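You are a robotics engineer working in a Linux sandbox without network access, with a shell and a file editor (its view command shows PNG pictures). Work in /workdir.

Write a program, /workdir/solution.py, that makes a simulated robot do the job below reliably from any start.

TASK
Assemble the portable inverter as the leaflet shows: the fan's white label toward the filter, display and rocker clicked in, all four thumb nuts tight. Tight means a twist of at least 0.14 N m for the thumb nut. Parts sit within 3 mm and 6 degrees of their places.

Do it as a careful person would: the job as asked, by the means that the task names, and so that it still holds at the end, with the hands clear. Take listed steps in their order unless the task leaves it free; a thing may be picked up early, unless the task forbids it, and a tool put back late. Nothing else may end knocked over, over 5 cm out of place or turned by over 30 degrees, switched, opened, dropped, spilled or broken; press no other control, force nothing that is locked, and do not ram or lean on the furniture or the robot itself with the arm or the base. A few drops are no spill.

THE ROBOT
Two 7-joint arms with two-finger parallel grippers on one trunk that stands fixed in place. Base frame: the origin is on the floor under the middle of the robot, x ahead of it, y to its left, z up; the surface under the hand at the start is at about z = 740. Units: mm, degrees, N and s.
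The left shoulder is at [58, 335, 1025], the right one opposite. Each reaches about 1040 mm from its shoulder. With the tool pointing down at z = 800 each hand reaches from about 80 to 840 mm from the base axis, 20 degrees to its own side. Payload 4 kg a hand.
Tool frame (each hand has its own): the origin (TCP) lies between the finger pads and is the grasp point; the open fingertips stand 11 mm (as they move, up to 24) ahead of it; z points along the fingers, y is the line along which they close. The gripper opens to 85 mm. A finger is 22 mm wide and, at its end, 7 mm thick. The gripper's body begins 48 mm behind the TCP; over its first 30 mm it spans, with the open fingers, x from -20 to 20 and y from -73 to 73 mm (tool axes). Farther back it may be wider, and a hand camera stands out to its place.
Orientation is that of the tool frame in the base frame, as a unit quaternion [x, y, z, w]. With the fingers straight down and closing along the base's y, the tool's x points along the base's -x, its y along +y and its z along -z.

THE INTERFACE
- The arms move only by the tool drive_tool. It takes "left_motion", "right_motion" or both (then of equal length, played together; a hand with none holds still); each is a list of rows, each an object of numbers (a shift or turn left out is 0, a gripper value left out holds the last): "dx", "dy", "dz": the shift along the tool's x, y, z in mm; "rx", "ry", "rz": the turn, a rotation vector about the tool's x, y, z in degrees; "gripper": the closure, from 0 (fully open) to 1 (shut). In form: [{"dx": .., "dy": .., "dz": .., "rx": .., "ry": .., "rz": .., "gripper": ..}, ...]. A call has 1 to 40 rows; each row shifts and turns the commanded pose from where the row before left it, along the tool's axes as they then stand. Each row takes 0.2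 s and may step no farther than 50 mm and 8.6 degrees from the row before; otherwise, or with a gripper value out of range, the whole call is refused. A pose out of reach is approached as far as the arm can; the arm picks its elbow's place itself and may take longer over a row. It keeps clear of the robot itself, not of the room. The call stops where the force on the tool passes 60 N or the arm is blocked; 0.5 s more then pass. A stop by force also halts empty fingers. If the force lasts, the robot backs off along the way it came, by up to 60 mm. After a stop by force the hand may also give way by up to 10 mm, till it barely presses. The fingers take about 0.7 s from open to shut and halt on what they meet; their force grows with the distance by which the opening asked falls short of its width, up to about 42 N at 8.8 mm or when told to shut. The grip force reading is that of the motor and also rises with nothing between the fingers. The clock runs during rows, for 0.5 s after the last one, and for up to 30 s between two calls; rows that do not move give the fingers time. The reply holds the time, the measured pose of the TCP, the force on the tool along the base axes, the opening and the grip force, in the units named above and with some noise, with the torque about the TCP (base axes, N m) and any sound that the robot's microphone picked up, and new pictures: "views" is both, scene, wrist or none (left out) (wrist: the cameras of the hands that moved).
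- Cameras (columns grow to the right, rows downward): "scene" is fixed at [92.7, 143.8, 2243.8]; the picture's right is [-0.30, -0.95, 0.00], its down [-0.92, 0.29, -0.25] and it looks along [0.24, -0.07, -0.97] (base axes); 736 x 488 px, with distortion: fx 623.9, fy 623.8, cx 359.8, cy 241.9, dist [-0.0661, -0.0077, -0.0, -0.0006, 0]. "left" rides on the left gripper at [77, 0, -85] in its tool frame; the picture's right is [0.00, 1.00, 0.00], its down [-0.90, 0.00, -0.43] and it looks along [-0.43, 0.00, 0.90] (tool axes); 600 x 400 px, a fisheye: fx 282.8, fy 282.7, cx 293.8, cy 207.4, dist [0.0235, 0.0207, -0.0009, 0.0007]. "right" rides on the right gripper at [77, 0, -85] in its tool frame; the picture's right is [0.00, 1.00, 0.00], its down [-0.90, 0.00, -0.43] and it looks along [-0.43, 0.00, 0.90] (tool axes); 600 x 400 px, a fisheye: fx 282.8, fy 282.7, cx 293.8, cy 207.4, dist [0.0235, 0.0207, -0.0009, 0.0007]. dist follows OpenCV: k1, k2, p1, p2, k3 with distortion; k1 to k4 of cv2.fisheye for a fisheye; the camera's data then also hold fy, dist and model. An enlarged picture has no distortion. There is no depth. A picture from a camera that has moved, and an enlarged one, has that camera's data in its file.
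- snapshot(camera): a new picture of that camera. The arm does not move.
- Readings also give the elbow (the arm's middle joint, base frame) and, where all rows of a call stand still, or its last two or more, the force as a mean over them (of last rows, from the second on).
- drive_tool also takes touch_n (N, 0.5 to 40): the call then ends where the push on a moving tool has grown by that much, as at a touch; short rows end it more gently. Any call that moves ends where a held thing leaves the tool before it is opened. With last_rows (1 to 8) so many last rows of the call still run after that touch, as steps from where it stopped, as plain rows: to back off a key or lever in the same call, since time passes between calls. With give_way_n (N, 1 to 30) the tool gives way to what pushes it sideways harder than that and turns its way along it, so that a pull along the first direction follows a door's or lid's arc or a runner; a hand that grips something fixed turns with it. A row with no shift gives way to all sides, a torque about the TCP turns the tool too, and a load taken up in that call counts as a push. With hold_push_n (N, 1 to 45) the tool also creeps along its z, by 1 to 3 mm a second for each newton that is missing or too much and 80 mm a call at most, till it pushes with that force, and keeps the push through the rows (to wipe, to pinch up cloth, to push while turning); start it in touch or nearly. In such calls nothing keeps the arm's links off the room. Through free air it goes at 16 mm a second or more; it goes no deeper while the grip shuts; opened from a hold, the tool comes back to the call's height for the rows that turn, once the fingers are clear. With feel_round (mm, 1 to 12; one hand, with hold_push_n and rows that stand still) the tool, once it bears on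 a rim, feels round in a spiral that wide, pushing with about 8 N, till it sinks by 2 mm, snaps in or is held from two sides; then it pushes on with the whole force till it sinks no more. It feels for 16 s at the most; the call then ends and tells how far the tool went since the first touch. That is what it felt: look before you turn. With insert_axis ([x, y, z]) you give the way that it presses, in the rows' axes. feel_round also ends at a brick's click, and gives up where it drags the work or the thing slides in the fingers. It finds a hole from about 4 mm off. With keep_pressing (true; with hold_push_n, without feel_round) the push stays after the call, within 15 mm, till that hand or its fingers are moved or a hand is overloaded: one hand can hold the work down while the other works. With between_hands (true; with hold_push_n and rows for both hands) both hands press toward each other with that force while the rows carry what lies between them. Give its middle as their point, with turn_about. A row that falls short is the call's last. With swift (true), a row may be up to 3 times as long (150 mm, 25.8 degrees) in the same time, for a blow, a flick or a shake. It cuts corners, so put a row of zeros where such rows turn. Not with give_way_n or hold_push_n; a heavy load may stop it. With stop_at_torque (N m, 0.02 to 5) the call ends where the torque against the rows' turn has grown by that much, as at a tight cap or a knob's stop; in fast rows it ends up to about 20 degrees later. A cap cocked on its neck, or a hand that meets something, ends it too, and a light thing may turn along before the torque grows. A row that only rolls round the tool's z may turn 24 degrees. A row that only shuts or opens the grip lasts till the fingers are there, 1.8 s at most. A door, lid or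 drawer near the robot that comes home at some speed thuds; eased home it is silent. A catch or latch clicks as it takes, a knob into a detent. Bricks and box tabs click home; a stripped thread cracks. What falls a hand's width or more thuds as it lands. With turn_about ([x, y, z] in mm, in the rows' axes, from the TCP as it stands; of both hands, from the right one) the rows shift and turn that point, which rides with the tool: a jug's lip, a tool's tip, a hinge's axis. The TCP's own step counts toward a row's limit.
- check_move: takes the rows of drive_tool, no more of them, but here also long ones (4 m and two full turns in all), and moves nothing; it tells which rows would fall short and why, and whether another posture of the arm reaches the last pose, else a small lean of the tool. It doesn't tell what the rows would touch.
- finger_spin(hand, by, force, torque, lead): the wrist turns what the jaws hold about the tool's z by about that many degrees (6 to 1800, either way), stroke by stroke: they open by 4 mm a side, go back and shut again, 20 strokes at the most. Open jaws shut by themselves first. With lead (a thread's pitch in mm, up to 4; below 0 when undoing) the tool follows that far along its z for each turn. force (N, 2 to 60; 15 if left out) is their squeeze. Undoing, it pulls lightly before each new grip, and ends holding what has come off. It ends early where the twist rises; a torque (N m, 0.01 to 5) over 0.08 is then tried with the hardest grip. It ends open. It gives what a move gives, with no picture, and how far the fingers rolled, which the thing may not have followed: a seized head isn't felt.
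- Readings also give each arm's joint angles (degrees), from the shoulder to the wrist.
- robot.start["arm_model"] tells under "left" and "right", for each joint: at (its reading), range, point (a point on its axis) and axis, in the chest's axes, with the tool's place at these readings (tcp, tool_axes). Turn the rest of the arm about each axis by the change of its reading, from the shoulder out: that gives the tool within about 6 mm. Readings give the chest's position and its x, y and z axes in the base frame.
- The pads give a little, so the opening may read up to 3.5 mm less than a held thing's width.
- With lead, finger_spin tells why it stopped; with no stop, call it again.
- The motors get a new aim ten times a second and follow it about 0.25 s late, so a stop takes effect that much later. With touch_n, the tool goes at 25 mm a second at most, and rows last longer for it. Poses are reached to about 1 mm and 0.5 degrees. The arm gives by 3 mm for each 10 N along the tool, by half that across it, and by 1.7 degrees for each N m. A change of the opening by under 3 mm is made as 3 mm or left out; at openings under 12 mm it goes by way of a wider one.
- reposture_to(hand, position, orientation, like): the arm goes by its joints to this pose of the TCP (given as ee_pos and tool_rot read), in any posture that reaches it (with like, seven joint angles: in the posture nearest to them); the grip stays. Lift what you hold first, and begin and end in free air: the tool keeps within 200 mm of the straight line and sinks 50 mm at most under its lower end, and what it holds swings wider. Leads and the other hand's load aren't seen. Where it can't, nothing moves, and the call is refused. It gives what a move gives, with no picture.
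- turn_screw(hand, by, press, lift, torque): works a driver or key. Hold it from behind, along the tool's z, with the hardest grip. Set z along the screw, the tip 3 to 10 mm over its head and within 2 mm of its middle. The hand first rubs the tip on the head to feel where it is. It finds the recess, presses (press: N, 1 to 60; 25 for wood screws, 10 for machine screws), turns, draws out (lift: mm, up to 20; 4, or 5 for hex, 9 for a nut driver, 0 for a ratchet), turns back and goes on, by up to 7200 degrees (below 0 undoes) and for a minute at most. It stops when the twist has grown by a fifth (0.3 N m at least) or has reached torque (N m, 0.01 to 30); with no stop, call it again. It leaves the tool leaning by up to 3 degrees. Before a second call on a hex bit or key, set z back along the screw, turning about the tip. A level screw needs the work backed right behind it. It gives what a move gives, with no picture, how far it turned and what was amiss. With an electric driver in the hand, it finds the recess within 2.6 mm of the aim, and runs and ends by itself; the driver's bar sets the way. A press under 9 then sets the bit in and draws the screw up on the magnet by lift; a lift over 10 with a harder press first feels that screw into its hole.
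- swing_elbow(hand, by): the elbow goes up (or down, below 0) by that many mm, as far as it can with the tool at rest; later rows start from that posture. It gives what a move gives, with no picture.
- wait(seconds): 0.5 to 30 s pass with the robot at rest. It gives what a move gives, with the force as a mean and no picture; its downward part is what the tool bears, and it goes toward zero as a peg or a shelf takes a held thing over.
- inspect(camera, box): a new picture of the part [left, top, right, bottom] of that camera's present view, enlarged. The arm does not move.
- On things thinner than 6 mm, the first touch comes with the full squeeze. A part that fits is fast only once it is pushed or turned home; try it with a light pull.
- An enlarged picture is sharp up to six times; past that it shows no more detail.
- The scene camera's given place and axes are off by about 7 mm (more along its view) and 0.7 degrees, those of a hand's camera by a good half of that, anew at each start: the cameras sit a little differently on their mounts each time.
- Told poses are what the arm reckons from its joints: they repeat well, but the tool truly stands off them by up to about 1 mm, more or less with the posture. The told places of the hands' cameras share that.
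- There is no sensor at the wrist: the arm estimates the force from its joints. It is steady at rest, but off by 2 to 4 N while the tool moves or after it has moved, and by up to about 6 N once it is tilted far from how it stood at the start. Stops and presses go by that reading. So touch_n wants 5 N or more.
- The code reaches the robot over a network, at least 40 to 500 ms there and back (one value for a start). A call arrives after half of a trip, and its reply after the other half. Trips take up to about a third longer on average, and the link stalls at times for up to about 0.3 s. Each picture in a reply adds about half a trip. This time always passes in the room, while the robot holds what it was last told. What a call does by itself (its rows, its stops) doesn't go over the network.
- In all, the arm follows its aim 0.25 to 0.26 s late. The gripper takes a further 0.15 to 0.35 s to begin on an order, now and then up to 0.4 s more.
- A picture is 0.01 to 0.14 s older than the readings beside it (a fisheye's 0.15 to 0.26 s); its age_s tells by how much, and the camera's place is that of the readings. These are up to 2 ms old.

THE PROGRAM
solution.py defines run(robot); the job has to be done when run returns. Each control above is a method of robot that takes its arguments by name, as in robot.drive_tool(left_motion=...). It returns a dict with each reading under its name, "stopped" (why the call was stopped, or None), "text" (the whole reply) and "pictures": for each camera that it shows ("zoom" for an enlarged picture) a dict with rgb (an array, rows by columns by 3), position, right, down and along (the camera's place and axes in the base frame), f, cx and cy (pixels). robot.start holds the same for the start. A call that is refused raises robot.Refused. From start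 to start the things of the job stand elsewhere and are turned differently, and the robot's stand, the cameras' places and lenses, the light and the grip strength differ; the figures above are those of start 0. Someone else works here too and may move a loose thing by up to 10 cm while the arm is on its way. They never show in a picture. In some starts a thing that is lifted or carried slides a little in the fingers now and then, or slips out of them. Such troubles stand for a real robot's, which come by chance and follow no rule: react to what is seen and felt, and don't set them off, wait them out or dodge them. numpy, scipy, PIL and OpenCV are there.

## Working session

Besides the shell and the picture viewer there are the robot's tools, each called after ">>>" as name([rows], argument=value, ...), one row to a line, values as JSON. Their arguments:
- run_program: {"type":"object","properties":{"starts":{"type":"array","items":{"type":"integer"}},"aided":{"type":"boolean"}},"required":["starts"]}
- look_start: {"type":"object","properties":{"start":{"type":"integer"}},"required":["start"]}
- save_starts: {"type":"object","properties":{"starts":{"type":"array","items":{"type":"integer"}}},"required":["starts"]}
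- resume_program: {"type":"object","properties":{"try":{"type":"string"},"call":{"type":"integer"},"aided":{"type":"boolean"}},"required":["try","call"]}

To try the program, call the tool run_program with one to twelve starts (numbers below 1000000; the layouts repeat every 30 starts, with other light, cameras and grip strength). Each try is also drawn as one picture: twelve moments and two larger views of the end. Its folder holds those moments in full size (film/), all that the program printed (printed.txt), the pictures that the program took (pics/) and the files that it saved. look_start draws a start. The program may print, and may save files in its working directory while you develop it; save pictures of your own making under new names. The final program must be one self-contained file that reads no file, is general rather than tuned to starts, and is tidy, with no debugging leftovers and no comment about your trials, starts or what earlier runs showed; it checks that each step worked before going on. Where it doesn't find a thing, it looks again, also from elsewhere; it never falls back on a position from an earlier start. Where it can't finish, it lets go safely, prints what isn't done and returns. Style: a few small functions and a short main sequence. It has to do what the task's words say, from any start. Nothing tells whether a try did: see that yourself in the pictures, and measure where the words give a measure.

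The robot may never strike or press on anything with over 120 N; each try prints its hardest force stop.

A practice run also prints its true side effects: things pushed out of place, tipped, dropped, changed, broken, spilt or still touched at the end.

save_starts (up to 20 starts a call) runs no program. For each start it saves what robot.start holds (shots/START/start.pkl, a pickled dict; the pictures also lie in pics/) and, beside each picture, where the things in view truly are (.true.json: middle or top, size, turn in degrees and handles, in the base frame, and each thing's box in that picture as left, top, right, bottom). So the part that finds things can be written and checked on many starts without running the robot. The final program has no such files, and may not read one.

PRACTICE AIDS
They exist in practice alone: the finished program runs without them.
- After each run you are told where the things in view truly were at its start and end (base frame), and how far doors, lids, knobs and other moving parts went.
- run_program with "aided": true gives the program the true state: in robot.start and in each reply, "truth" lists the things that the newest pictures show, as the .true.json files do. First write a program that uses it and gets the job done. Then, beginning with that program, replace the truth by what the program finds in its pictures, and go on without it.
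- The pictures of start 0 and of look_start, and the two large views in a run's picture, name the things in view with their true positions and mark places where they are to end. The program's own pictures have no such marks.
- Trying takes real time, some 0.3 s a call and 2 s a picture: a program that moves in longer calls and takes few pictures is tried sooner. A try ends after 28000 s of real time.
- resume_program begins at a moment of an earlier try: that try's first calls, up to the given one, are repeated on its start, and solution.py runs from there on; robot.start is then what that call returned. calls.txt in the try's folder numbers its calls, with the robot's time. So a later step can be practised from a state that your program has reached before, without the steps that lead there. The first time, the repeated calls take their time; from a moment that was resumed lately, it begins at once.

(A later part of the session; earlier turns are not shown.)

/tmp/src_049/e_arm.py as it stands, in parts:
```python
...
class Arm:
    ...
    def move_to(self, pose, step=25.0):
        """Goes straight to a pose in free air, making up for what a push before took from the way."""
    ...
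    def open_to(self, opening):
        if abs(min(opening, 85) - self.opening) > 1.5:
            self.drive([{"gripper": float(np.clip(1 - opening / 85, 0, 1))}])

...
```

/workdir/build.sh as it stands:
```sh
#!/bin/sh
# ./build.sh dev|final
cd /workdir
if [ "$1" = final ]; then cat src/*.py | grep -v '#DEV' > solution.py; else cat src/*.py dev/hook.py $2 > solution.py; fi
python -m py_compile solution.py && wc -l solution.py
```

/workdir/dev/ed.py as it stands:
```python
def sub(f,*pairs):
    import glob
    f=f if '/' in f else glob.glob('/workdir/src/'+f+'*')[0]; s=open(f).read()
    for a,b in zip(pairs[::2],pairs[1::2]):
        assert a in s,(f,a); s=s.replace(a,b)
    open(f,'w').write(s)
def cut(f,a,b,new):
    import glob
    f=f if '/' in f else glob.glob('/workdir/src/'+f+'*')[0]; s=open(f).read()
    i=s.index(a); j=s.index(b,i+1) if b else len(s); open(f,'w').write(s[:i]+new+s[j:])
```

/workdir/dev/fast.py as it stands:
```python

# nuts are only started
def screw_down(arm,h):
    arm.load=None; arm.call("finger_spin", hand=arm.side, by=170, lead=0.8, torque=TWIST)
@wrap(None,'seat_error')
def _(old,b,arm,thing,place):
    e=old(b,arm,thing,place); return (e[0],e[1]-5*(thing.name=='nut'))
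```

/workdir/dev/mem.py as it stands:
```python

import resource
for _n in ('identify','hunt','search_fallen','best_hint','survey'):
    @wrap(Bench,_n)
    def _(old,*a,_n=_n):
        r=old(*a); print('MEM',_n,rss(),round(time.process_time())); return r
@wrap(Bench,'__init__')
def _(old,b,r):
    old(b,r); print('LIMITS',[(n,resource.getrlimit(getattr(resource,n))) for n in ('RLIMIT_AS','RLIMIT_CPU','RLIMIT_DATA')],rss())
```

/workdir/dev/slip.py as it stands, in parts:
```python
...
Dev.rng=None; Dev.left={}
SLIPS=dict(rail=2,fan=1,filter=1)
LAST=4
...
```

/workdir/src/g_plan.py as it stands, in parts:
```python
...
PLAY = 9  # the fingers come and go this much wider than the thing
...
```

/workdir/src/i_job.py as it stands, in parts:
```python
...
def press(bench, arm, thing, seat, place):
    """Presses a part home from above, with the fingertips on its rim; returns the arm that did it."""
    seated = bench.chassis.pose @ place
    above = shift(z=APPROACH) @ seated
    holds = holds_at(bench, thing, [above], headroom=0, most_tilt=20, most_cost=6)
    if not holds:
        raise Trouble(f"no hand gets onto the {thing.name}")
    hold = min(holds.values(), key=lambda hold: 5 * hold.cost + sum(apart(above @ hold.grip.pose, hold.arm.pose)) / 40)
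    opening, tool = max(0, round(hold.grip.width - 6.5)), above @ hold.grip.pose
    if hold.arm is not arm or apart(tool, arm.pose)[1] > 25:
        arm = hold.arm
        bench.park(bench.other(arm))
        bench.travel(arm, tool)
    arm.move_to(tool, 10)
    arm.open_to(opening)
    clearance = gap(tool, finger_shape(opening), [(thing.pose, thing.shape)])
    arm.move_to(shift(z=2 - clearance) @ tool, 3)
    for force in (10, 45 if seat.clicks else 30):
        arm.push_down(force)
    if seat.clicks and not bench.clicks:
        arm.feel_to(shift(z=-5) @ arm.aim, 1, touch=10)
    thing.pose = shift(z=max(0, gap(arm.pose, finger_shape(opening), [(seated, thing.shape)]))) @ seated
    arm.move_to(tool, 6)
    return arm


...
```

```bash
cd /workdir; for d in runs/052*; do echo $d; grep -E '^DROP|^HUNTED|^Trouble|^ERROR (disp|rock|cover)|^GOT|^HEARD' $d/log.txt | cut -c1-90 | head -40; done | head -130; grep -c ^ok /tmp/fallen_new; grep -v ^ok /tmp/fallen_new | cut -c1-200
```

```text
runs/052_start392
DROP seated filter
Trouble: the filter was lost from view
DROPPED IN filter True
DROP cover [522.95 -58.67 881.61]
Trouble: the cover was let fall
HUNTED cover (array([524., -58., 801.]), array([0., 0., 1.]))
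GOT free cover
ERROR cover -1.63 -1.80
Trouble: the display is not where it should be
HUNTED display (array([ 467., -492.,  750.]), array([0., 0., 1.]))
DROP display [531.2   21.35 838.26]
Trouble: the display was let fall
HUNTED display (array([531.,  21., 824.]), array([-0.01,  0.  ,  1.  ]))
HEARD 'snap' ['stopped', 'text', 'time_s', 'chest position', 'chest axes', 'heard', 'pictu
ERROR display -0.95 -2.14
DROPPED IN display True
HEARD 'snap' ['stopped', 'text', 'time_s', 'chest position', 'chest axes', 'heard', 'pictu
ERROR rocker -1.67 -2.01
DROP seated rocker
Trouble: the rocker was lost from view
ERROR rocker -1.15 -2.07
DROPPED IN rocker True
runs/052_start395
DROP seated filter
Trouble: the filter was lost from view
DROPPED IN filter True
DROP cover [607.31  84.76 880.71]
Trouble: the cover was let fall
HUNTED cover (array([608.,  83., 801.]), array([ 0., -0.,  1.]))
GOT free cover
ERROR cover -1.50 -2.18
DROP display [597.05 161.59 838.97]
Trouble: the display was let fall
HUNTED display (array([596., 162., 824.]), array([0.  , 0.01, 1.  ]))
HEARD 'snap' ['stopped', 'text', 'time_s', 'chest position', 'chest axes', 'heard', 'pictu
ERROR display -1.42 -1.87
DROPPED IN display True
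HEARD 'snap' ['stopped', 'text', 'time_s', 'chest position', 'chest axes', 'heard', 'pictu
ERROR rocker -0.91 -0.72
DROP seated rocker
Trouble: the rocker was lost from view
ERROR rocker -1.77 -2.15
DROPPED IN rocker True
runs/052_start403
DROP seated filter
Trouble: the filter was lost from view
DROPPED IN filter True
DROP cover [632.11 148.04 881.61]
Trouble: the cover was let fall
HUNTED cover (array([632., 148., 800.]), array([ 0., -0.,  1.]))
GOT free cover
ERROR cover -1.45 -1.76
DROP display [635.59 227.56 839.39]
Trouble: the display was let fall
HUNTED display (array([635., 228., 824.]), array([0., 0., 1.]))
HEARD 'snap' ['stopped', 'text', 'time_s', 'chest position', 'chest axes', 'heard', 'pictu
ERROR display -1.45 -2.10
DROPPED IN display True
HEARD 'snap' ['stopped', 'text', 'time_s', 'chest position', 'chest axes', 'heard', 'pictu
ERROR rocker -1.78 -2.35
DROP seated rocker
Trouble: the rocker was lost from view
ERROR rocker -1.21 -2.15
DROPPED IN rocker True
runs/052_start408
DROP seated filter
Trouble: the filter was lost from view
DROPPED IN filter True
DROP cover [584.37  90.09 881.31]
Trouble: the cover was let fall
HUNTED cover (array([583.,  91., 800.]), array([0., 0., 1.]))
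GOT free cover
ERROR cover -1.64 -2.36
DROP display [560.1   12.56 838.89]
Trouble: the display was let fall
HUNTED display (array([561.,  13., 824.]), array([-0.  ,  0.01,  1.  ]))
HEARD 'snap' ['stopped', 'text', 'time_s', 'chest position', 'chest axes', 'heard', 'pictu
ERROR display -1.73 -1.93
DROPPED IN display True
Trouble: the rocker is not where it should be
HUNTED rocker (array([ 764., -203.,  751.]), array([0., 0., 1.]))
HEARD 'snap' ['stopped', 'text', 'time_s', 'chest position', 'chest axes', 'heard', 'pictu
ERROR rocker -0.50 -2.30
DROP seated rocker
Trouble: the rocker was lost from view
ERROR rocker -0.98 -1.18
DROPPED IN rocker True
126
FAIL no hand gets at the nut @<genexpr>>set_in>fetch>make_room 77,9 L27 nut up=[0. 1. 0.] at=[ 557. -122.] gap=6 n=0+0  
FAIL no hand gets at the rocker @<genexpr>>set_in>fetch>make_room 77,18 L18 rocker up=[-1.   0.   0.3] at=[645.  24.] gap=4 n=0+0  
FAIL no hand gets at the nut @<genexpr>>set_in>fetch>make_room 77,29 L05 nut up=[ 0.  0. -1.] at=[699.  86.] gap=24 n=0+0  
FAIL no hand gets at the nut @<genexpr>>set_in>fetch>make_room 77,89 L18 nut up=[ 0.  0. -1.] at=[671. 133.] gap=5 n=0+0  
```

```bash
cd /workdir && export OMP_NUM_THREADS=1 OPENBLAS_NUM_THREADS=1; ls runs/052_start408 | grep -v pkl; sed -n '/TAKE rocker/,$p' runs/052_start408/log.txt | grep -vE 'check|MEM|repost' | cut -c1-200 | tail -62; sed -n '/HEIGHT rocker/,$p' runs/052_start403/log.txt | grep -E 'hold_push|HEIGHT' | cut -c1-200
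```

```text
calls.txt
film
film.png
log.txt
ov
pics
printed.txt
solution.py
  #657 t=1232.2 drive_ r 3  p=[432.1, 23.3, 806.4] F=[-0.6, 2.6, -0.1] op=34.7/0.0   
TAKE rocker left w=31.8 tilt=0 cost=0.0 lean=0 grip=[  0.     0.    36.07 180.     0.    -0.  ]
  #658 t=1234.9 drive_ r 4  p=[431.7, 23.5, 903.7] F=[-0.9, 1.5, 2.7] op=34.7/0.1   
  #660 t=1239.3 drive_ r 1  p=[409.2, -202.1, 1088.9] F=[-0.5, 2.3, 4.5] op=85.1/0.1   
  FIT refit rocker v[663] s=0.85 c=1.00 n=[156] d=[ 0.72 -0.6  -0.    0.    0.   -0.11]
  #664 t=1247.0 drive_ l 1  p=[431.1, 24.3, 891.0] F=[-0.2, -0.8, -0.6] op=41.3/0.1   
  #665 t=1248.7 drive_ l 5  p=[431.8, 24.4, 803.6] F=[-0.8, 0.3, -0.9] op=41.3/0.1   
  FIT refit rocker v[667] s=0.69 c=1.00 n=[173] d=[ 0.37 -0.06 -0.    0.    0.   -0.08]
  #668 t=1251.6 drive_ l 1  p=[432.0, 23.7, 800.9] F=[-0.9, -0.4, 0.2] op=41.3/0.0   
  #669 t=1253.7 drive_ l 7 {'touch_n': 8.0} p=[432.0, 24.1, 775.4] F=[-1.7, -1.0, 1.2] op=41.3/0.0   
  #670 t=1255.1 drive_ l 1  p=[432.0, 24.1, 775.7] F=[-1.7, -0.7, 1.7] op=32.0/39.3   
  #671 t=1256.8 drive_ l 5  p=[432.0, 23.6, 811.3] F=[-0.1, -1.1, -0.9] op=32.0/39.2   
  #672 t=1258.6 drive_ l 5  p=[431.5, 24.1, 916.0] F=[-1.5, -1.0, -0.5] op=32.0/39.2   
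  FIT refit chassis v[675] s=0.70 c=0.97 n=[228] d=[0.36 0.02 0.   0.   0.   0.24]
  FIT side_view chassis v[679] s=0.64 c=0.81 n=[442] d=[ 0.24 -0.38  0.    0.    0.   -0.32]
  FIT refit rocker v[677, 679] s=0.74 c=0.97 n=[141, 146] d=[-0.07  0.37 -0.66  0.11  0.02 -0.19]
  #680 t=1267.8 drive_ l 3  p=[604.7, 167.1, 883.5] F=[-1.6, -1.2, -1.1] op=32.0/38.9   
  #681 t=1269.4 drive_ l 4 {'touch_n': 8.0} p=[605.6, 166.8, 865.5] F=[-0.4, -1.1, -0.1] op=32.0/38.6   
  FIT refit chassis v[683] s=0.57 c=0.93 n=[110] d=[0.21 0.07 0.   0.   0.   0.  ]
  FIT side_view chassis v[685] s=0.63 c=0.81 n=[469] d=[ 0.18 -0.48  0.    0.    0.   -0.34]
  FIT refit rocker v[683, 685] s=0.76 c=0.99 n=[141, 117] d=[ 0.57  0.12  0.8  -0.08 -0.4  -0.03]
  #686 t=1274.4 drive_ l 1 {'touch_n': 8.0} p=[605.5, 168.1, 864.7] F=[-0.7, -0.5, -0.7] op=32.0/38.9   
  FIT refit chassis v[688] s=0.58 c=0.89 n=[106] d=[-0.12 -0.02  0.    0.    0.    0.  ]
  FIT side_view chassis v[690] s=0.63 c=0.81 n=[471] d=[ 0.33 -0.46  0.    0.    0.   -0.33]
  FIT refit rocker v[688, 690] s=0.77 c=0.99 n=[141, 109] d=[-0.33  0.01 -0.01 -0.2  -0.07  0.07]
  #691 t=1279.4 drive_ l 1 {'touch_n': 8.0} p=[605.5, 166.7, 864.8] F=[-1.1, -0.6, -1.7] op=32.0/39.1   
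  #692 t=1281.5 drive_ l 7 {'touch_n': 10} p=[605.4, 167.0, 857.3] F=[-2.5, -0.1, 3.6] op=32.0/39.3   
  #693 t=1282.5 drive_ l 1 {'touch_n': 10} p=[605.4, 167.0, 857.3] F=[-2.5, -0.2, 3.8] op=32.0/39.2   
  #694 t=1284.2 drive_ l 5 {'touch_n': 10} p=[605.5, 167.1, 854.1] F=[-4.6, 1.2, 10.5] op=32.0/38.7   
HEARD 'snap' ['stopped', 'text', 'time_s', 'chest position', 'chest axes', 'heard', 'pictures']
  #695 t=1286.6 drive_ l 8 {'hold_push_n': 45, 'insert_axis': [0.0077417854440239905, 0.002927847335799443, 0.9999657456473782]} p=[606.4, 166.6, 846.5] F=[-13.7, 4.1, 44.9] op=32.0/40.1   heard: snap
HEIGHT rocker True [-0.26 -1.57 -2.34 -0.51 -0.33  0.02] hold [ 0.25  0.46  0.13 -0.17 -0.44 -0.15]
  #696 t=1288.8 drive_ l 1  p=[606.3, 166.9, 846.4] F=[-0.4, -0.4, 0.0] op=40.8/0.1   
  #697 t=1290.5 drive_ l 5  p=[605.2, 167.5, 859.1] F=[-0.3, -0.6, -0.3] op=40.8/0.1   
  #698 t=1291.7 drive_ l 2  p=[606.4, 167.1, 874.6] F=[-0.6, 0.1, 0.1] op=40.8/0.1   
  #699 t=1293.0 drive_ l 1  p=[606.4, 166.9, 874.5] F=[-0.5, 0.1, 0.2] op=59.5/0.0   
  FIT side_view chassis v[703] s=0.62 c=0.83 n=[358] d=[ 0.93 -1.44  0.    0.    0.   -0.57]
  FIT refit rocker v[701, 703] s=0.70 c=0.97 n=[139, 87] d=[ 0.4  -0.24  2.17  0.4  -0.23  0.16]
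ERROR rocker -0.50 -2.30
DROP seated rocker
Trouble: the rocker was lost from view
WHERE persist > mount > <genexpr> > set_in
  #704 t=1297.9 drive_ l 1  p=[606.4, 166.4, 899.0] F=[-0.6, 0.7, -1.1] op=59.5/0.0   
  #706 t=1302.6 drive_ l 1  p=[408.9, 390.6, 1089.3] F=[0.6, -0.1, 1.0] op=85.1/0.0   
SURVEY 728 wall -477.0 [('chassis', [585, 94, 797]), ('stand', [558, -163, 758]), ('rocker', [607, 167, 823]), ('nut', [529, -339, 746]), ('nut', [448, -179, 746]), ('nut', [370, -31, 746]), ('nut', [
== STEP 9 rocker call=728 t=1339.5 real=1430 cpu=169
  #731 t=1361.0 drive_ l 2  p=[606.5, 167.2, 876.4] F=[0.1, -1.2, 0.6] op=85.1/0.0   
  #732 t=1363.0 drive_ l 1  p=[606.5, 167.3, 876.5] F=[0.0, -1.3, 0.5] op=25.3/0.0   
  #733 t=1364.9 drive_ l 6  p=[606.7, 167.1, 859.2] F=[-1.4, -0.7, 0.5] op=25.3/0.0   
  #734 t=1367.3 drive_ l 8 {'hold_push_n': 10, 'insert_axis': [1.2246467991473532e-16, -0.0, 1.0]} p=[606.6, 167.1, 854.5] F=[-4.3, 0.2, 10.3] op=25.3/1.0   
  #735 t=1370.1 drive_ l 8 {'hold_push_n': 45, 'insert_axis': [0.00440020911489024, 0.0007936769734717972, 0.9999900040683443]} p=[607.2, 166.8, 854.8] F=[-14.2, 3.7, 44.2] op=24.3/12.4   
  #736 t=1371.3 drive_ l 6  p=[606.5, 167.0, 846.7] F=[-3.4, -0.4, 2.3] op=32.0/25.5  STOP stopped in row 2 (left hand): the held thing left the tool; the commanded pose is now the measured one stoppe
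  #737 t=1373.2 drive_ l 6  p=[606.7, 165.9, 875.1] F=[-4.1, -1.3, -5.8] op=32.0/27.0   
  #738 t=1374.8 drive_ l 1  p=[607.6, 166.6, 876.6] F=[-2.2, -0.2, -0.6] op=60.0/0.1   
  FIT side_view chassis v[742] s=0.64 c=0.86 n=[366] d=[ 1.5  -0.52  0.    0.    0.   -0.01]
  FIT refit rocker v[740, 742] s=0.78 c=0.99 n=[154, 107] d=[ 1.2  -0.26  0.51  0.37  4.24  0.26]
ERROR rocker -0.98 -1.18
DROPPED IN rocker True
  #743 t=1379.6 drive_ l 1  p=[606.9, 166.7, 897.9] F=[-0.6, 0.5, -0.7] op=60.0/0.0   
  #745 t=1390.5 drive_ l 1  p=[410.3, 391.0, 1089.1] F=[-0.2, -0.9, 0.0] op=84.8/0.1   
Not done: rocker, nut, nut, nut, nut
== END call=745 t=1390.5 real=1483 cpu=170
HEIGHT rocker True [ 1.33 -0.65 -3.27 -0.59 -0.42 -0.16] hold [ 0.17 -0.25 -2.32 -0.31  1.2  -0.02]
  #692 t=1312.4 drive_ l 8 {'hold_push_n': 10, 'insert_axis': [1.2246467991473532e-16, -0.0, 1.0]} p=[627.9, 68.1, 855.8] F=[-4.5, 2.1, 9.4] op=24.0/9.8   
  #693 t=1314.8 drive_ l 8 {'hold_push_n': 45, 'insert_axis': [0.004144816276513308, -0.00434304662017264, 0.9999819790596672]} p=[628.2, 68.0, 855.5] F=[-15.1, 7.5, 45.4] op=24.0/9.7   
```

```bash
cd /workdir && export OMP_NUM_THREADS=1 OPENBLAS_NUM_THREADS=1; mv src /tmp/src_now && cp -r /tmp/src_049 src && for i in 9 18 29 89; do ONE=$i python dev/t_fallen.py 77 1 | cut -c1-150; done; rm -r src; mv /tmp/src_now src; grep -c veiled src/f_bench.py
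```

```text
ok 77,9 L27 nut up=[0. 1. 0.] at=[ 557. -122.] gap=6 n=1+2 !!   nut [r w22 t17 e108   !! right hand gap -0.6 ['fetch', '<lambda>', 'relocate', 'pick_u
 > t15 e108 j-98] [l w22 t45 e117 > t45 e100 j-149] [l w22 t0 e96 > t0 e90 j-44] (22s)
FAIL no hand gets at the rocker @mount>mount>fetch>make_room 77,18 L18 rocker up=[-1.   0.   0.3] at=[645.  24.] gap=4 n=0+0    rocker
FAIL no hand gets at the nut @mount>mount>fetch>make_room 77,29 L05 nut up=[ 0.  0. -1.] at=[699.  86.] gap=24 n=0+0    nut
FAIL no hand gets at the nut @mount>mount>fetch>make_room 77,89 L18 nut up=[ 0.  0. -1.] at=[671. 133.] gap=5 n=0+0    nut
2
```

```bash
cd /workdir && for d in runs/052_start392 runs/052_start403; do grep -A3 -B1 'hold_push' $d/log.txt | sed -E "s/, 'insert_axis[^}]*//" | grep -E '^  #|^--' | cut -c1-150 | head -44; done; grep -c 'hold_push' runs/*/log.txt | awk -F: '{s+=$2} END{print s}'; grep -A1 'hold_push' runs/*/log.txt | grep 'left the tool' | sed -E "s/, 'insert_axis[^}]*//" | cut -c1-170
```

```text
  #192 t=344.4 drive_ r 4  p=[513.0, -169.9, 839.4] F=[0.5, 0.0, 0.4] op=0.0/33.2   
  #193 t=346.8 drive_ r 8 {'hold_push_n': 10} p=[513.5, -168.9, 829.6] F=[-2.5, -0.6, 11.0] op=0.0/32.0   
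  #194 t=349.3 drive_ r 8 {'hold_push_n': 30} p=[514.0, -168.8, 829.3] F=[-6.9, -1.8, 30.8] op=0.0/31.9   
  #195 t=351.4 drive_ r 6  p=[513.4, -170.1, 844.0] F=[0.7, 0.5, -0.7] op=0.0/33.8   
  #196 t=352.6 drive_ r 2  p=[513.9, -169.6, 851.2] F=[0.7, 0.3, -0.1] op=0.0/33.7   
  #197 t=354.3 drive_ r 1  p=[513.7, -169.3, 850.7] F=[1.2, 0.3, -0.3] op=60.7/0.0   
--
  #231 t=429.5 drive_ r 7  p=[514.2, -169.9, 832.8] F=[1.5, -0.3, 1.3] op=0.0/30.0   
  #232 t=431.9 drive_ r 8 {'hold_push_n': 10} p=[514.1, -169.6, 829.6] F=[-0.2, 0.2, 9.4] op=0.0/31.4   
  #233 t=434.4 drive_ r 8 {'hold_push_n': 30} p=[514.6, -168.6, 829.5] F=[-5.6, -0.7, 30.8] op=0.0/31.7   
  #234 t=436.5 drive_ r 6  p=[513.2, -171.8, 844.1] F=[1.0, 0.5, -0.2] op=0.0/29.6   
  #235 t=437.7 drive_ r 2  p=[514.3, -170.3, 851.1] F=[0.1, 0.3, 0.3] op=0.0/30.6   
  #236 t=439.6 drive_ r 1  p=[514.1, -170.5, 851.3] F=[0.6, 0.2, 0.3] op=60.7/0.1   
--
  #600 t=1173.0 drive_ r 6  p=[531.2, 21.4, 859.4] F=[0.9, -0.6, 0.1] op=24.9/0.1   
  #601 t=1175.4 drive_ r 8 {'hold_push_n': 10} p=[531.8, 21.8, 857.0] F=[-0.9, -1.3, 10.4] op=25.3/0.1   
  #602 t=1178.4 drive_ r 8 {'hold_push_n': 45} p=[534.2, 22.0, 855.5] F=[-6.4, -7.2, 42.3] op=23.5/5.2   heard: snap
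  #603 t=1180.4 drive_ r 6  p=[528.2, 20.3, 860.4] F=[1.1, -0.3, 0.3] op=22.0/0.1  STOP stopped in row 6 (right hand): the held thing left the tool; t
  #604 t=1181.9 drive_ r 3  p=[530.6, 21.1, 876.9] F=[0.7, 0.6, 0.4] op=25.3/0.1   
  #605 t=1183.5 drive_ r 1  p=[530.6, 21.1, 876.7] F=[0.8, 0.7, 0.4] op=60.1/0.1   
--
  #640 t=1240.8 drive_ r 8 {'hold_push_n': 45} p=[517.1, -137.8, 847.7] F=[-11.3, -7.3, 44.5] op=31.9/36.2   heard: snap
  #641 t=1243.1 drive_ r 1  p=[517.0, -137.9, 847.7] F=[1.2, 0.4, -0.5] op=40.7/0.2   
  #642 t=1245.5 drive_ r 5  p=[517.4, -136.2, 865.2] F=[1.6, -1.5, -0.1] op=41.1/0.1   
--
  #678 t=1319.4 drive_ r 6  p=[517.6, -138.5, 861.1] F=[0.9, 0.3, 0.6] op=24.4/0.0   
  #679 t=1321.9 drive_ r 8 {'hold_push_n': 10} p=[516.6, -138.8, 855.8] F=[-0.9, -0.2, 10.2] op=24.9/1.1   
  #680 t=1324.3 drive_ r 8 {'hold_push_n': 45} p=[516.6, -138.8, 855.5] F=[-10.4, -5.0, 44.5] op=24.4/9.7   
  #681 t=1326.4 drive_ r 6  p=[517.3, -138.6, 864.8] F=[0.8, 0.8, -0.5] op=22.0/0.1   
  #682 t=1327.3 drive_ r 3  p=[518.0, -138.8, 869.9] F=[0.3, 0.8, 0.1] op=25.3/0.1  STOP stopped in row 1 (right hand): the held thing left the tool; 
  #683 t=1328.5 drive_ r 2  p=[516.9, -139.0, 876.4] F=[0.0, 0.2, 1.1] op=25.3/0.0   
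  #197 t=362.5 drive_ r 4  p=[626.4, 35.5, 841.1] F=[1.4, -0.1, 3.0] op=0.0/32.4   
  #198 t=364.8 drive_ r 8 {'hold_push_n': 10} p=[626.7, 36.4, 834.4] F=[-0.3, -0.9, 8.1] op=0.0/29.7   
  #199 t=367.2 drive_ r 8 {'hold_push_n': 30} p=[626.7, 38.8, 828.9] F=[-7.2, -4.2, 30.1] op=0.0/30.7   
  #200 t=369.2 drive_ r 6  p=[625.3, 33.0, 838.3] F=[0.9, -1.4, 1.6] op=0.0/33.0   
  #201 t=370.5 drive_ r 3  p=[626.2, 35.2, 851.1] F=[0.8, -1.4, 1.0] op=0.0/32.3   
  #202 t=372.3 drive_ r 1  p=[626.1, 35.3, 850.8] F=[0.2, -1.4, 0.6] op=59.5/0.1   
--
  #236 t=452.5 drive_ r 7  p=[626.2, 36.1, 831.8] F=[0.2, -1.7, 4.1] op=0.0/31.5   
  #237 t=454.8 drive_ r 8 {'hold_push_n': 10} p=[625.8, 36.8, 829.5] F=[0.2, -2.0, 9.6] op=0.0/30.8   
  #238 t=457.2 drive_ r 8 {'hold_push_n': 30} p=[625.9, 37.6, 829.2] F=[-8.0, -6.6, 30.2] op=0.0/31.1   
  #239 t=459.1 drive_ r 6  p=[625.3, 35.0, 839.4] F=[1.3, -2.2, 0.7] op=0.0/30.5   
  #240 t=460.3 drive_ r 2  p=[626.5, 35.6, 850.8] F=[0.4, -1.5, 0.0] op=0.0/30.8   
  #241 t=462.0 drive_ r 1  p=[626.6, 35.6, 850.9] F=[0.3, -1.7, 0.2] op=60.8/0.1   
--
  #611 t=1177.3 drive_ l 6  p=[635.4, 228.2, 858.6] F=[-1.3, -0.2, 0.6] op=25.2/0.0   
  #612 t=1179.7 drive_ l 8 {'hold_push_n': 10} p=[635.7, 227.8, 856.7] F=[-3.0, -1.1, 10.1] op=25.2/0.1   
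  #613 t=1182.6 drive_ l 8 {'hold_push_n': 45} p=[637.0, 227.9, 855.3] F=[-11.7, 3.6, 41.5] op=25.2/14.1   heard: snap
  #614 t=1185.0 drive_ l 6  p=[632.9, 228.3, 861.5] F=[0.0, 0.4, 0.6] op=25.6/0.0   
  #615 t=1186.5 drive_ l 3  p=[635.6, 228.6, 877.5] F=[-1.6, 1.3, -1.0] op=25.6/0.1   
  #616 t=1188.0 drive_ l 1  p=[635.6, 228.6, 877.4] F=[-1.6, 1.4, -0.9] op=60.4/0.1   
--
  #653 t=1240.7 drive_ r 8 {'hold_push_n': 45} p=[627.4, 67.3, 848.0] F=[-10.5, -10.4, 40.8] op=31.9/37.3   heard: snap
  #654 t=1242.9 drive_ r 1  p=[627.5, 67.2, 847.6] F=[1.5, -1.2, 2.7] op=40.8/0.1   
  #655 t=1245.2 drive_ r 5  p=[627.1, 66.2, 858.1] F=[0.4, -1.1, 0.9] op=40.8/0.2   
--
  #691 t=1309.5 drive_ l 6  p=[626.9, 68.5, 860.9] F=[-0.9, -0.4, 0.2] op=25.6/0.0   
  #692 t=1312.4 drive_ l 8 {'hold_push_n': 10} p=[627.9, 68.1, 855.8] F=[-4.5, 2.1, 9.4] op=24.0/9.8   
  #693 t=1314.8 drive_ l 8 {'hold_push_n': 45} p=[628.2, 68.0, 855.5] F=[-15.1, 7.5, 45.4] op=24.0/9.7   
  #694 t=1316.8 drive_ l 6  p=[627.0, 68.2, 855.8] F=[0.6, -1.9, -3.8] op=24.0/10.1   
  #695 t=1318.4 drive_ l 4  p=[628.0, 68.2, 878.5] F=[-1.8, 0.3, -0.9] op=21.1/0.0  STOP stopped in row 4 (left hand): the held thing left the tool; t
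  #696 t=1319.8 drive_ l 1  p=[628.0, 68.1, 878.8] F=[-1.5, 0.3, -0.8] op=60.0/0.0   
490
runs/011_start100/log.txt-  #50 t=784.4 drive_ r 6  p=[590.7, 62.5, 855.7] F=[-1.1, -1.8, 2.9] op=25.1/0.4  STOP stopped in row 2 (right hand): the held thing left the to
runs/012_start100/log.txt-  #50 t=783.4 drive_ r 6  p=[590.6, 63.4, 855.8] F=[0.6, -0.9, 0.7] op=26.0/0.8  STOP stopped in row 3 (right hand): the held thing left the too
runs/012_start100/log.txt-  #100 t=873.3 drive_ r 7  p=[560.4, -90.2, 867.9] F=[-0.1, -1.1, -1.1] op=24.8/0.0  STOP stopped in row 7 (right hand): the held thing left the
runs/017_start172/log.txt-  #143 t=317.8 drive_ l 5  p=[706.4, 184.9, 784.6] F=[0.6, -0.1, -1.0] op=13.0/0.0  STOP stopped in row 3 (left hand): the held thing left the t
runs/035_start275/log.txt-  #1208 t=3075.0 drive_ r 6  p=[404.6, -186.2, 831.8] F=[1.4, -0.4, -0.4] op=44.9/0.0  STOP stopped in row 3 (right hand): the held thing left t
runs/035_start275/log.txt-  #1384 t=3330.6 drive_ r 6  p=[409.9, -182.4, 829.7] F=[2.8, -0.6, 2.8] op=45.6/1.0  STOP stopped in row 4 (right hand): the held thing left th
runs/037_start315/log.txt-  #536 t=849.8 drive_ l 6  p=[491.6, 156.4, 856.1] F=[0.5, 0.7, 1.5] op=24.8/0.1  STOP stopped in row 3 (left hand): the held thing left the too
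runs/052_start392/log.txt-  #603 t=1180.4 drive_ r 6  p=[528.2, 20.3, 860.4] F=[1.1, -0.3, 0.3] op=22.0/0.1  STOP stopped in row 6 (right hand): the held thing left the t
runs/052_start395/log.txt-  #717 t=1460.6 drive_ r 7  p=[618.5, 1.1, 860.6] F=[0.2, 2.3, 0.3] op=22.1/0.1  STOP stopped in row 7 (right hand): the held thing left the too
runs/052_start408/log.txt-  #582 t=1063.3 drive_ r 6  p=[561.2, 12.8, 856.1] F=[-2.4, 0.9, 4.7] op=25.3/0.4  STOP stopped in row 2 (right hand): the held thing left the t
runs/052_start408/log.txt-  #736 t=1371.3 drive_ l 6  p=[606.5, 167.0, 846.7] F=[-3.4, -0.4, 2.3] op=32.0/25.5  STOP stopped in row 2 (left hand): the held thing left the
```

```bash
cd /workdir && cat > /tmp/e.py <<'EOF'
import sys; sys.path.insert(0,'dev')
from ed import *
sub('i','''[(seated, thing.shape)]))) @ seated
    arm.move_to(tool, 6)
''','''[(seated, thing.shape)]))) @ seated
    arm.open_to(hold.grip.width + PLAY)  # the tips may have slid down the part's sides
    arm.move_to(tool, 6)
''')
sub('dev/slip.py','SLIPS=dict(rail=2,fan=1,filter=1)','SLIPS=dict(board=1,outlet=1,louvre=1,cover=1)','LAST=4','LAST=8')
EOF
python /tmp/e.py; cp -r src /tmp/src_052; cat dev/fast.py dev/mem.py dev/slip.py > /tmp/y.py; ./build.sh dev /tmp/y.py; grep -h '^DROP' runs/*/log.txt | awk '{print $2}' | sort | uniq -c
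```

```text
2411 solution.py
     13 IN
      8 board
      6 cover
     16 display
     25 fan
     21 filter
      3 louvre
     12 nut
     11 outlet
     66 rail
      9 rocker
     14 seated
```

>>> run_program(starts=[393,396,400,405,409,414])

```text
start 393: the program ran to its end; ended at 1202 s after 667 calls; force stops 0; side effects: none; picture: runs/053_start393/film.png
truly, at the start (base frame, mm): inverter chassis middle [529.0, -59.0, 786.0], turned -69.0 degrees; board rail middle [376.0, -56.0, 749.0], turned -81.0 degrees; board rail middle [291.0, -14.0, 749.0], turned 97.0 degrees; tested circuit board middle [359.0, 150.0, 764.0], turned 92.0 degrees; case fan middle [364.0, -260.0, 770.0], turned -94.0 degrees; air filter middle [489.0, -314.0, 777.0], turned -79.0 degrees; louvred end plate middle [536.0, -405.0, 755.0], turned -79.0 degrees; outlet end plate middle [479.0, -264.0, 785.0], turned -79.0 degrees; inverter cover middle [546.0, 313.0, 795.0], turned -99.0 degrees; thumb nut middle [477.0, -503.0, 746.0], turned -18.0 degrees; thumb nut middle [709.0, -304.0, 746.0], turned 176.0 degrees; thumb nut middle [277.0, -151.0, 746.0], turned -24.0 degrees; thumb nut middle [371.0, -388.0, 746.0], turned 134.0 degrees; display module middle [333.0, -199.0, 749.0], turned 10.0 degrees; power rocker middle [354.0, -519.0, 751.0], turned -155.0 degrees; plate stand middle [489.0, -314.0, 758.0], turned -79.0 degrees
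truly, at the end (base frame, mm): inverter chassis middle [529.0, -58.0, 786.0], turned -69.0 degrees; board rail middle [563.0, -36.0, 755.0], turned -69.0 degrees; board rail middle [490.0, -64.0, 755.0], turned 111.0 degrees; tested circuit board middle [526.0, -51.0, 778.0], turned -159.0 degrees; case fan middle [564.0, -147.0, 776.0], turned 3.0 degrees; air filter middle [570.0, -163.0, 776.0], turned -69.0 degrees; louvred end plate middle [575.0, -177.0, 784.0], turned -69.0 degrees; outlet end plate middle [488.0, 51.0, 784.0], turned -69.0 degrees; inverter cover middle [529.0, -57.0, 801.0], turned -69.0 degrees; thumb nut middle [477.0, -503.0, 746.0], turned -18.0 degrees; thumb nut middle [709.0, -304.0, 746.0], turned 176.0 degrees; thumb nut middle [277.0, -151.0, 746.0], turned -24.0 degrees; thumb nut middle [371.0, -388.0, 746.0], turned 134.0 degrees; display module middle [333.0, -199.0, 749.0], turned 10.0 degrees; power rocker middle [354.0, -519.0, 751.0], turned -155.0 degrees; plate stand middle [489.0, -315.0, 758.0], turned -79.0 degrees

start 396: the program ran to its end; ended at 1356 s after 707 calls; force stops 0; side effects: none; picture: runs/053_start396/film.png
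truly, at the start (base frame, mm): inverter chassis middle [514.0, 46.0, 786.0], turned -95.0 degrees; board rail middle [412.0, 48.0, 749.0], turned 83.0 degrees; board rail middle [353.0, 40.0, 749.0], turned 80.0 degrees; tested circuit board middle [372.0, 300.0, 764.0], turned -3.0 degrees; case fan middle [447.0, -169.0, 770.0], turned -56.0 degrees; air filter middle [600.0, -205.0, 777.0], turned -99.0 degrees; louvred end plate middle [423.0, -333.0, 744.0], turned -131.0 degrees; outlet end plate middle [607.0, -154.0, 785.0], turned -99.0 degrees; inverter cover middle [643.0, 392.0, 795.0], turned -14.0 degrees; thumb nut middle [320.0, -213.0, 746.0], turned 167.0 degrees; thumb nut middle [335.0, -91.0, 746.0], turned -123.0 degrees; thumb nut middle [389.0, -397.0, 746.0], turned 131.0 degrees; thumb nut middle [394.0, -226.0, 746.0], turned -44.0 degrees; display module middle [577.0, -339.0, 749.0], turned 100.0 degrees; power rocker middle [648.0, 30.0, 751.0], turned -158.0 degrees; plate stand middle [600.0, -205.0, 758.0], turned -99.0 degrees
truly, at the end (base frame, mm): inverter chassis middle [512.0, 46.0, 786.0], turned -94.0 degrees; board rail middle [552.0, 51.0, 755.0], turned -94.0 degrees; board rail middle [474.0, 57.0, 755.0], turned 86.0 degrees; tested circuit board middle [513.0, 54.0, 778.0], turned 176.0 degrees; case fan middle [506.0, -49.0, 776.0], turned -25.0 degrees; air filter middle [504.0, -65.0, 776.0], turned -94.0 degrees; louvred end plate middle [503.0, -81.0, 784.0], turned -94.0 degrees; outlet end plate middle [521.0, 162.0, 784.0], turned -94.0 degrees; inverter cover middle [512.0, 47.0, 801.0], turned -94.0 degrees; thumb nut middle [320.0, -213.0, 746.0], turned 167.0 degrees; thumb nut middle [335.0, -91.0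, 746.0], turned -123.0 degrees; thumb nut middle [389.0, -397.0, 746.0], turned 131.0 degrees; thumb nut middle [394.0, -226.0, 746.0], turned -44.0 degrees; display module middle [577.0, -339.0, 749.0], turned 100.0 degrees; power rocker middle [648.0, 30.0, 751.0], turned -158.0 degrees; plate stand middle [600.0, -205.0, 758.0], turned -99.0 degrees

start 400: the program ran to its end; ended at 1744 s after 836 calls; force stops 0; side effects: none; picture: runs/053_start400/film.png
truly, at the start (base frame, mm): inverter chassis middle [573.0, -15.0, 786.0], turned -100.0 degrees; board rail middle [423.0, 15.0, 749.0], turned -96.0 degrees; board rail middle [357.0, -4.0, 749.0], turned 98.0 degrees; tested circuit board middle [429.0, 273.0, 764.0], turned -160.0 degrees; case fan middle [477.0, -216.0, 770.0], turned -73.0 degrees; air filter middle [588.0, -251.0, 777.0], turned -91.0 degrees; louvred end plate middle [495.0, -398.0, 750.0], turned 175.0 degrees; outlet end plate middle [589.0, -200.0, 785.0], turned -91.0 degrees; inverter cover middle [590.0, 308.0, 795.0], turned -92.0 degrees; thumb nut middle [414.0, -180.0, 746.0], turned 113.0 degrees; thumb nut middle [502.0, -276.0, 746.0], turned -81.0 degrees; thumb nut middle [341.0, -197.0, 746.0], turned 91.0 degrees; thumb nut middle [401.0, -247.0, 746.0], turned -83.0 degrees; display module middle [403.0, -459.0, 749.0], turned 130.0 degrees; power rocker middle [344.0, -310.0, 751.0], turned -21.0 degrees; plate stand middle [588.0, -251.0, 758.0], turned -91.0 degrees
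truly, at the end (base frame, mm): inverter chassis middle [572.0, -15.0, 786.0], turned -100.0 degrees; board rail middle [611.0, -13.0, 755.0], turned -99.0 degrees; board rail middle [535.0, 0.0, 755.0], turned 80.0 degrees; tested circuit board middle [573.0, -7.0, 778.0], turned 171.0 degrees; case fan middle [556.0, -110.0, 776.0], turned -45.0 degrees; air filter middle [553.0, -125.0, 776.0], turned -100.0 degrees; louvred end plate middle [550.0, -141.0, 784.0], turned -100.0 degrees; outlet end plate middle [591.0, 99.0, 784.0], turned -100.0 degrees; inverter cover middle [715.0, -55.0, 790.0], turned -74.0 degrees; thumb nut middle [414.0, -180.0, 746.0], turned 113.0 degrees; thumb nut middle [502.0, -276.0, 746.0], turned -81.0 degrees; thumb nut middle [341.0, -197.0, 746.0], turned 91.0 degrees; thumb nut middle [401.0, -247.0, 746.0], turned -83.0 degrees; display module middle [403.0, -459.0, 749.0], turned 130.0 degrees; power rocker middle [344.0, -310.0, 751.0], turned -21.0 degrees; plate stand middle [588.0, -251.0, 758.0], turned -91.0 degrees

start 405: the program ran to its end; ended at 1304 s after 706 calls; force stops 0; side effects: none; picture: runs/053_start405/film.png
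truly, at the start (base frame, mm): inverter chassis middle [491.0, 76.0, 786.0], turned -88.0 degrees; board rail middle [361.0, 46.0, 749.0], turned 98.0 degrees; board rail middle [288.0, 98.0, 749.0], turned 102.0 degrees; tested circuit board middle [376.0, 450.0, 764.0], turned 84.0 degrees; case fan middle [370.0, -107.0, 770.0], turned -116.0 degrees; air filter middle [525.0, -237.0, 777.0], turned -90.0 degrees; louvred end plate middle [528.0, -333.0, 755.0], turned -90.0 degrees; outlet end plate middle [525.0, -186.0, 785.0], turned -90.0 degrees; inverter cover middle [550.0, 394.0, 795.0], turned -87.0 degrees; thumb nut middle [290.0, -231.0, 746.0], turned 90.0 degrees; thumb nut middle [316.0, -161.0, 746.0], turned -105.0 degrees; thumb nut middle [441.0, -105.0, 746.0], turned 143.0 degrees; thumb nut middle [435.0, -324.0, 746.0], turned -71.0 degrees; display module middle [603.0, -68.0, 749.0], turned 72.0 degrees; power rocker middle [341.0, -240.0, 751.0], turned -113.0 degrees; plate stand middle [525.0, -237.0, 758.0], turned -90.0 degrees
truly, at the end (base frame, mm): inverter chassis middle [491.0, 75.0, 786.0], turned -88.0 degrees; board rail middle [530.0, 84.0, 755.0], turned -88.0 degrees; board rail middle [452.0, 82.0, 755.0], turned 92.0 degrees; tested circuit board middle [492.0, 83.0, 778.0], turned -178.0 degrees; case fan middle [494.0, -21.0, 776.0], turned -24.0 degrees; air filter middle [495.0, -37.0, 776.0], turned -88.0 degrees; louvred end plate middle [495.0, -53.0, 784.0], turned -88.0 degrees; outlet end plate middle [487.0, 191.0, 784.0], turned -88.0 degrees; inverter cover middle [491.0, 76.0, 801.0], turned -88.0 degrees; thumb nut middle [290.0, -231.0, 746.0], turned 90.0 degrees; thumb nut middle [316.0,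 -161.0, 746.0], turned -105.0 degrees; thumb nut middle [438.0, -117.0, 746.0], turned 141.0 degrees; thumb nut middle [435.0, -324.0, 746.0], turned -71.0 degrees; display module middle [603.0, -68.0, 749.0], turned 72.0 degrees; power rocker middle [341.0, -240.0, 751.0], turned -113.0 degrees; plate stand middle [525.0, -237.0, 758.0], turned -90.0 degrees

start 409: the program ran to its end; ended at 1700 s after 920 calls; force stops 0; side effects: none; picture: runs/053_start409/film.png
truly, at the start (base frame, mm): inverter chassis middle [628.0, -53.0, 786.0], turned -97.0 degrees; board rail middle [515.0, -34.0, 749.0], turned -93.0 degrees; board rail middle [434.0, -3.0, 749.0], turned 84.0 degrees; tested circuit board middle [532.0, 290.0, 764.0], turned -63.0 degrees; case fan middle [448.0, -240.0, 770.0], turned -83.0 degrees; air filter middle [683.0, -308.0, 777.0], turned -90.0 degrees; louvred end plate middle [575.0, -539.0, 750.0], turned 25.0 degrees; outlet end plate middle [683.0, -257.0, 785.0], turned -90.0 degrees; inverter cover middle [708.0, 286.0, 795.0], turned -94.0 degrees; thumb nut middle [843.0, -383.0, 746.0], turned 148.0 degrees; thumb nut middle [738.0, -154.0, 746.0], turned -44.0 degrees; thumb nut middle [772.0, -199.0, 746.0], turned -159.0 degrees; thumb nut middle [504.0, -441.0, 746.0], turned -13.0 degrees; display module middle [463.0, -300.0, 749.0], turned 145.0 degrees; power rocker middle [474.0, -176.0, 751.0], turned -168.0 degrees; plate stand middle [683.0, -308.0, 758.0], turned -90.0 degrees
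truly, at the end (base frame, mm): inverter chassis middle [597.0, -74.0, 786.0], turned -105.0 degrees; board rail middle [637.0, -77.0, 755.0], turned -105.0 degrees; board rail middle [562.0, -56.0, 755.0], turned 75.0 degrees; tested circuit board middle [599.0, -66.0, 778.0], turned 165.0 degrees; case fan middle [572.0, -167.0, 776.0], turned 10.0 degrees; air filter middle [569.0, -181.0, 776.0], turned -105.0 degrees; louvred end plate middle [564.0, -198.0, 784.0], turned -105.0 degrees; outlet end plate middle [627.0, 37.0, 784.0], turned -105.0 degrees; inverter cover middle [597.0, -74.0, 801.0], turned -105.0 degrees; thumb nut middle [843.0, -383.0, 746.0], turned 148.0 degrees; thumb nut middle [738.0, -154.0, 746.0], turned -44.0 degrees; thumb nut middle [772.0, -199.0, 746.0], turned -159.0 degrees; thumb nut middle [504.0, -441.0, 746.0], turned -13.0 degrees; display module middle [463.0, -300.0, 749.0], turned 145.0 degrees; power rocker middle [474.0, -176.0, 751.0], turned -168.0 degrees; plate stand middle [683.0, -308.0, 758.0], turned -90.0 degrees

start 414: the program ran to its end; ended at 1360 s after 695 calls; force stops 0; side effects: none; picture: runs/053_start414/film.png
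truly, at the start (base frame, mm): inverter chassis middle [517.0, 99.0, 786.0], turned -91.0 degrees; board rail middle [422.0, 115.0, 749.0], turned -93.0 degrees; board rail middle [363.0, 63.0, 749.0], turned 93.0 degrees; tested circuit board middle [421.0, 385.0, 764.0], turned 12.0 degrees; case fan middle [416.0, -176.0, 770.0], turned -112.0 degrees; air filter middle [583.0, -208.0, 777.0], turned -90.0 degrees; louvred end plate middle [642.0, -42.0, 750.0], turned -22.0 degrees; outlet end plate middle [583.0, -157.0, 785.0], turned -90.0 degrees; inverter cover middle [589.0, 412.0, 795.0], turned 103.0 degrees; thumb nut middle [495.0, -232.0, 746.0], turned 50.0 degrees; thumb nut middle [488.0, -167.0, 746.0], turned 86.0 degrees; thumb nut middle [492.0, -424.0, 746.0], turned 104.0 degrees; thumb nut middle [654.0, -321.0, 746.0], turned 177.0 degrees; display module middle [408.0, -100.0, 749.0], turned 97.0 degrees; power rocker middle [361.0, -257.0, 751.0], turned -43.0 degrees; plate stand middle [583.0, -208.0, 758.0], turned -90.0 degrees
truly, at the end (base frame, mm): inverter chassis middle [517.0, 100.0, 786.0], turned -91.0 degrees; board rail middle [556.0, 107.0, 755.0], turned -91.0 degrees; board rail middle [478.0, 108.0, 755.0], turned 89.0 degrees; tested circuit board middle [517.0, 108.0, 778.0], turned 179.0 degrees; case fan middle [515.0, 3.0, 776.0], turned 35.0 degrees; air filter middle [515.0, -12.0, 776.0], turned -91.0 degrees; louvred end plate middle [515.0, -28.0, 784.0], turned -91.0 degrees; outlet end plate middle [518.0, 215.0, 784.0], turned -91.0 degrees; inverter cover middle [703.0, 77.0, 795.0], turned -95.0 degrees; thumb nut middle [495.0, -232.0, 746.0], turned 50.0 degrees; thumb nut middle [488.0, -167.0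, 746.0], turned 86.0 degrees; thumb nut middle [492.0, -424.0, 746.0], turned 104.0 degrees; thumb nut middle [654.0, -321.0, 746.0], turned 177.0 degrees; display module middle [410.0, -98.0, 749.0], turned 95.0 degrees; power rocker middle [361.0, -257.0, 751.0], turned -43.0 degrees; plate stand middle [583.0, -208.0, 758.0], turned -90.0 degrees
    ^^^^^^^^^^^^^^^^^^^^^^^^^^^^^^^
RuntimeError: not found
```

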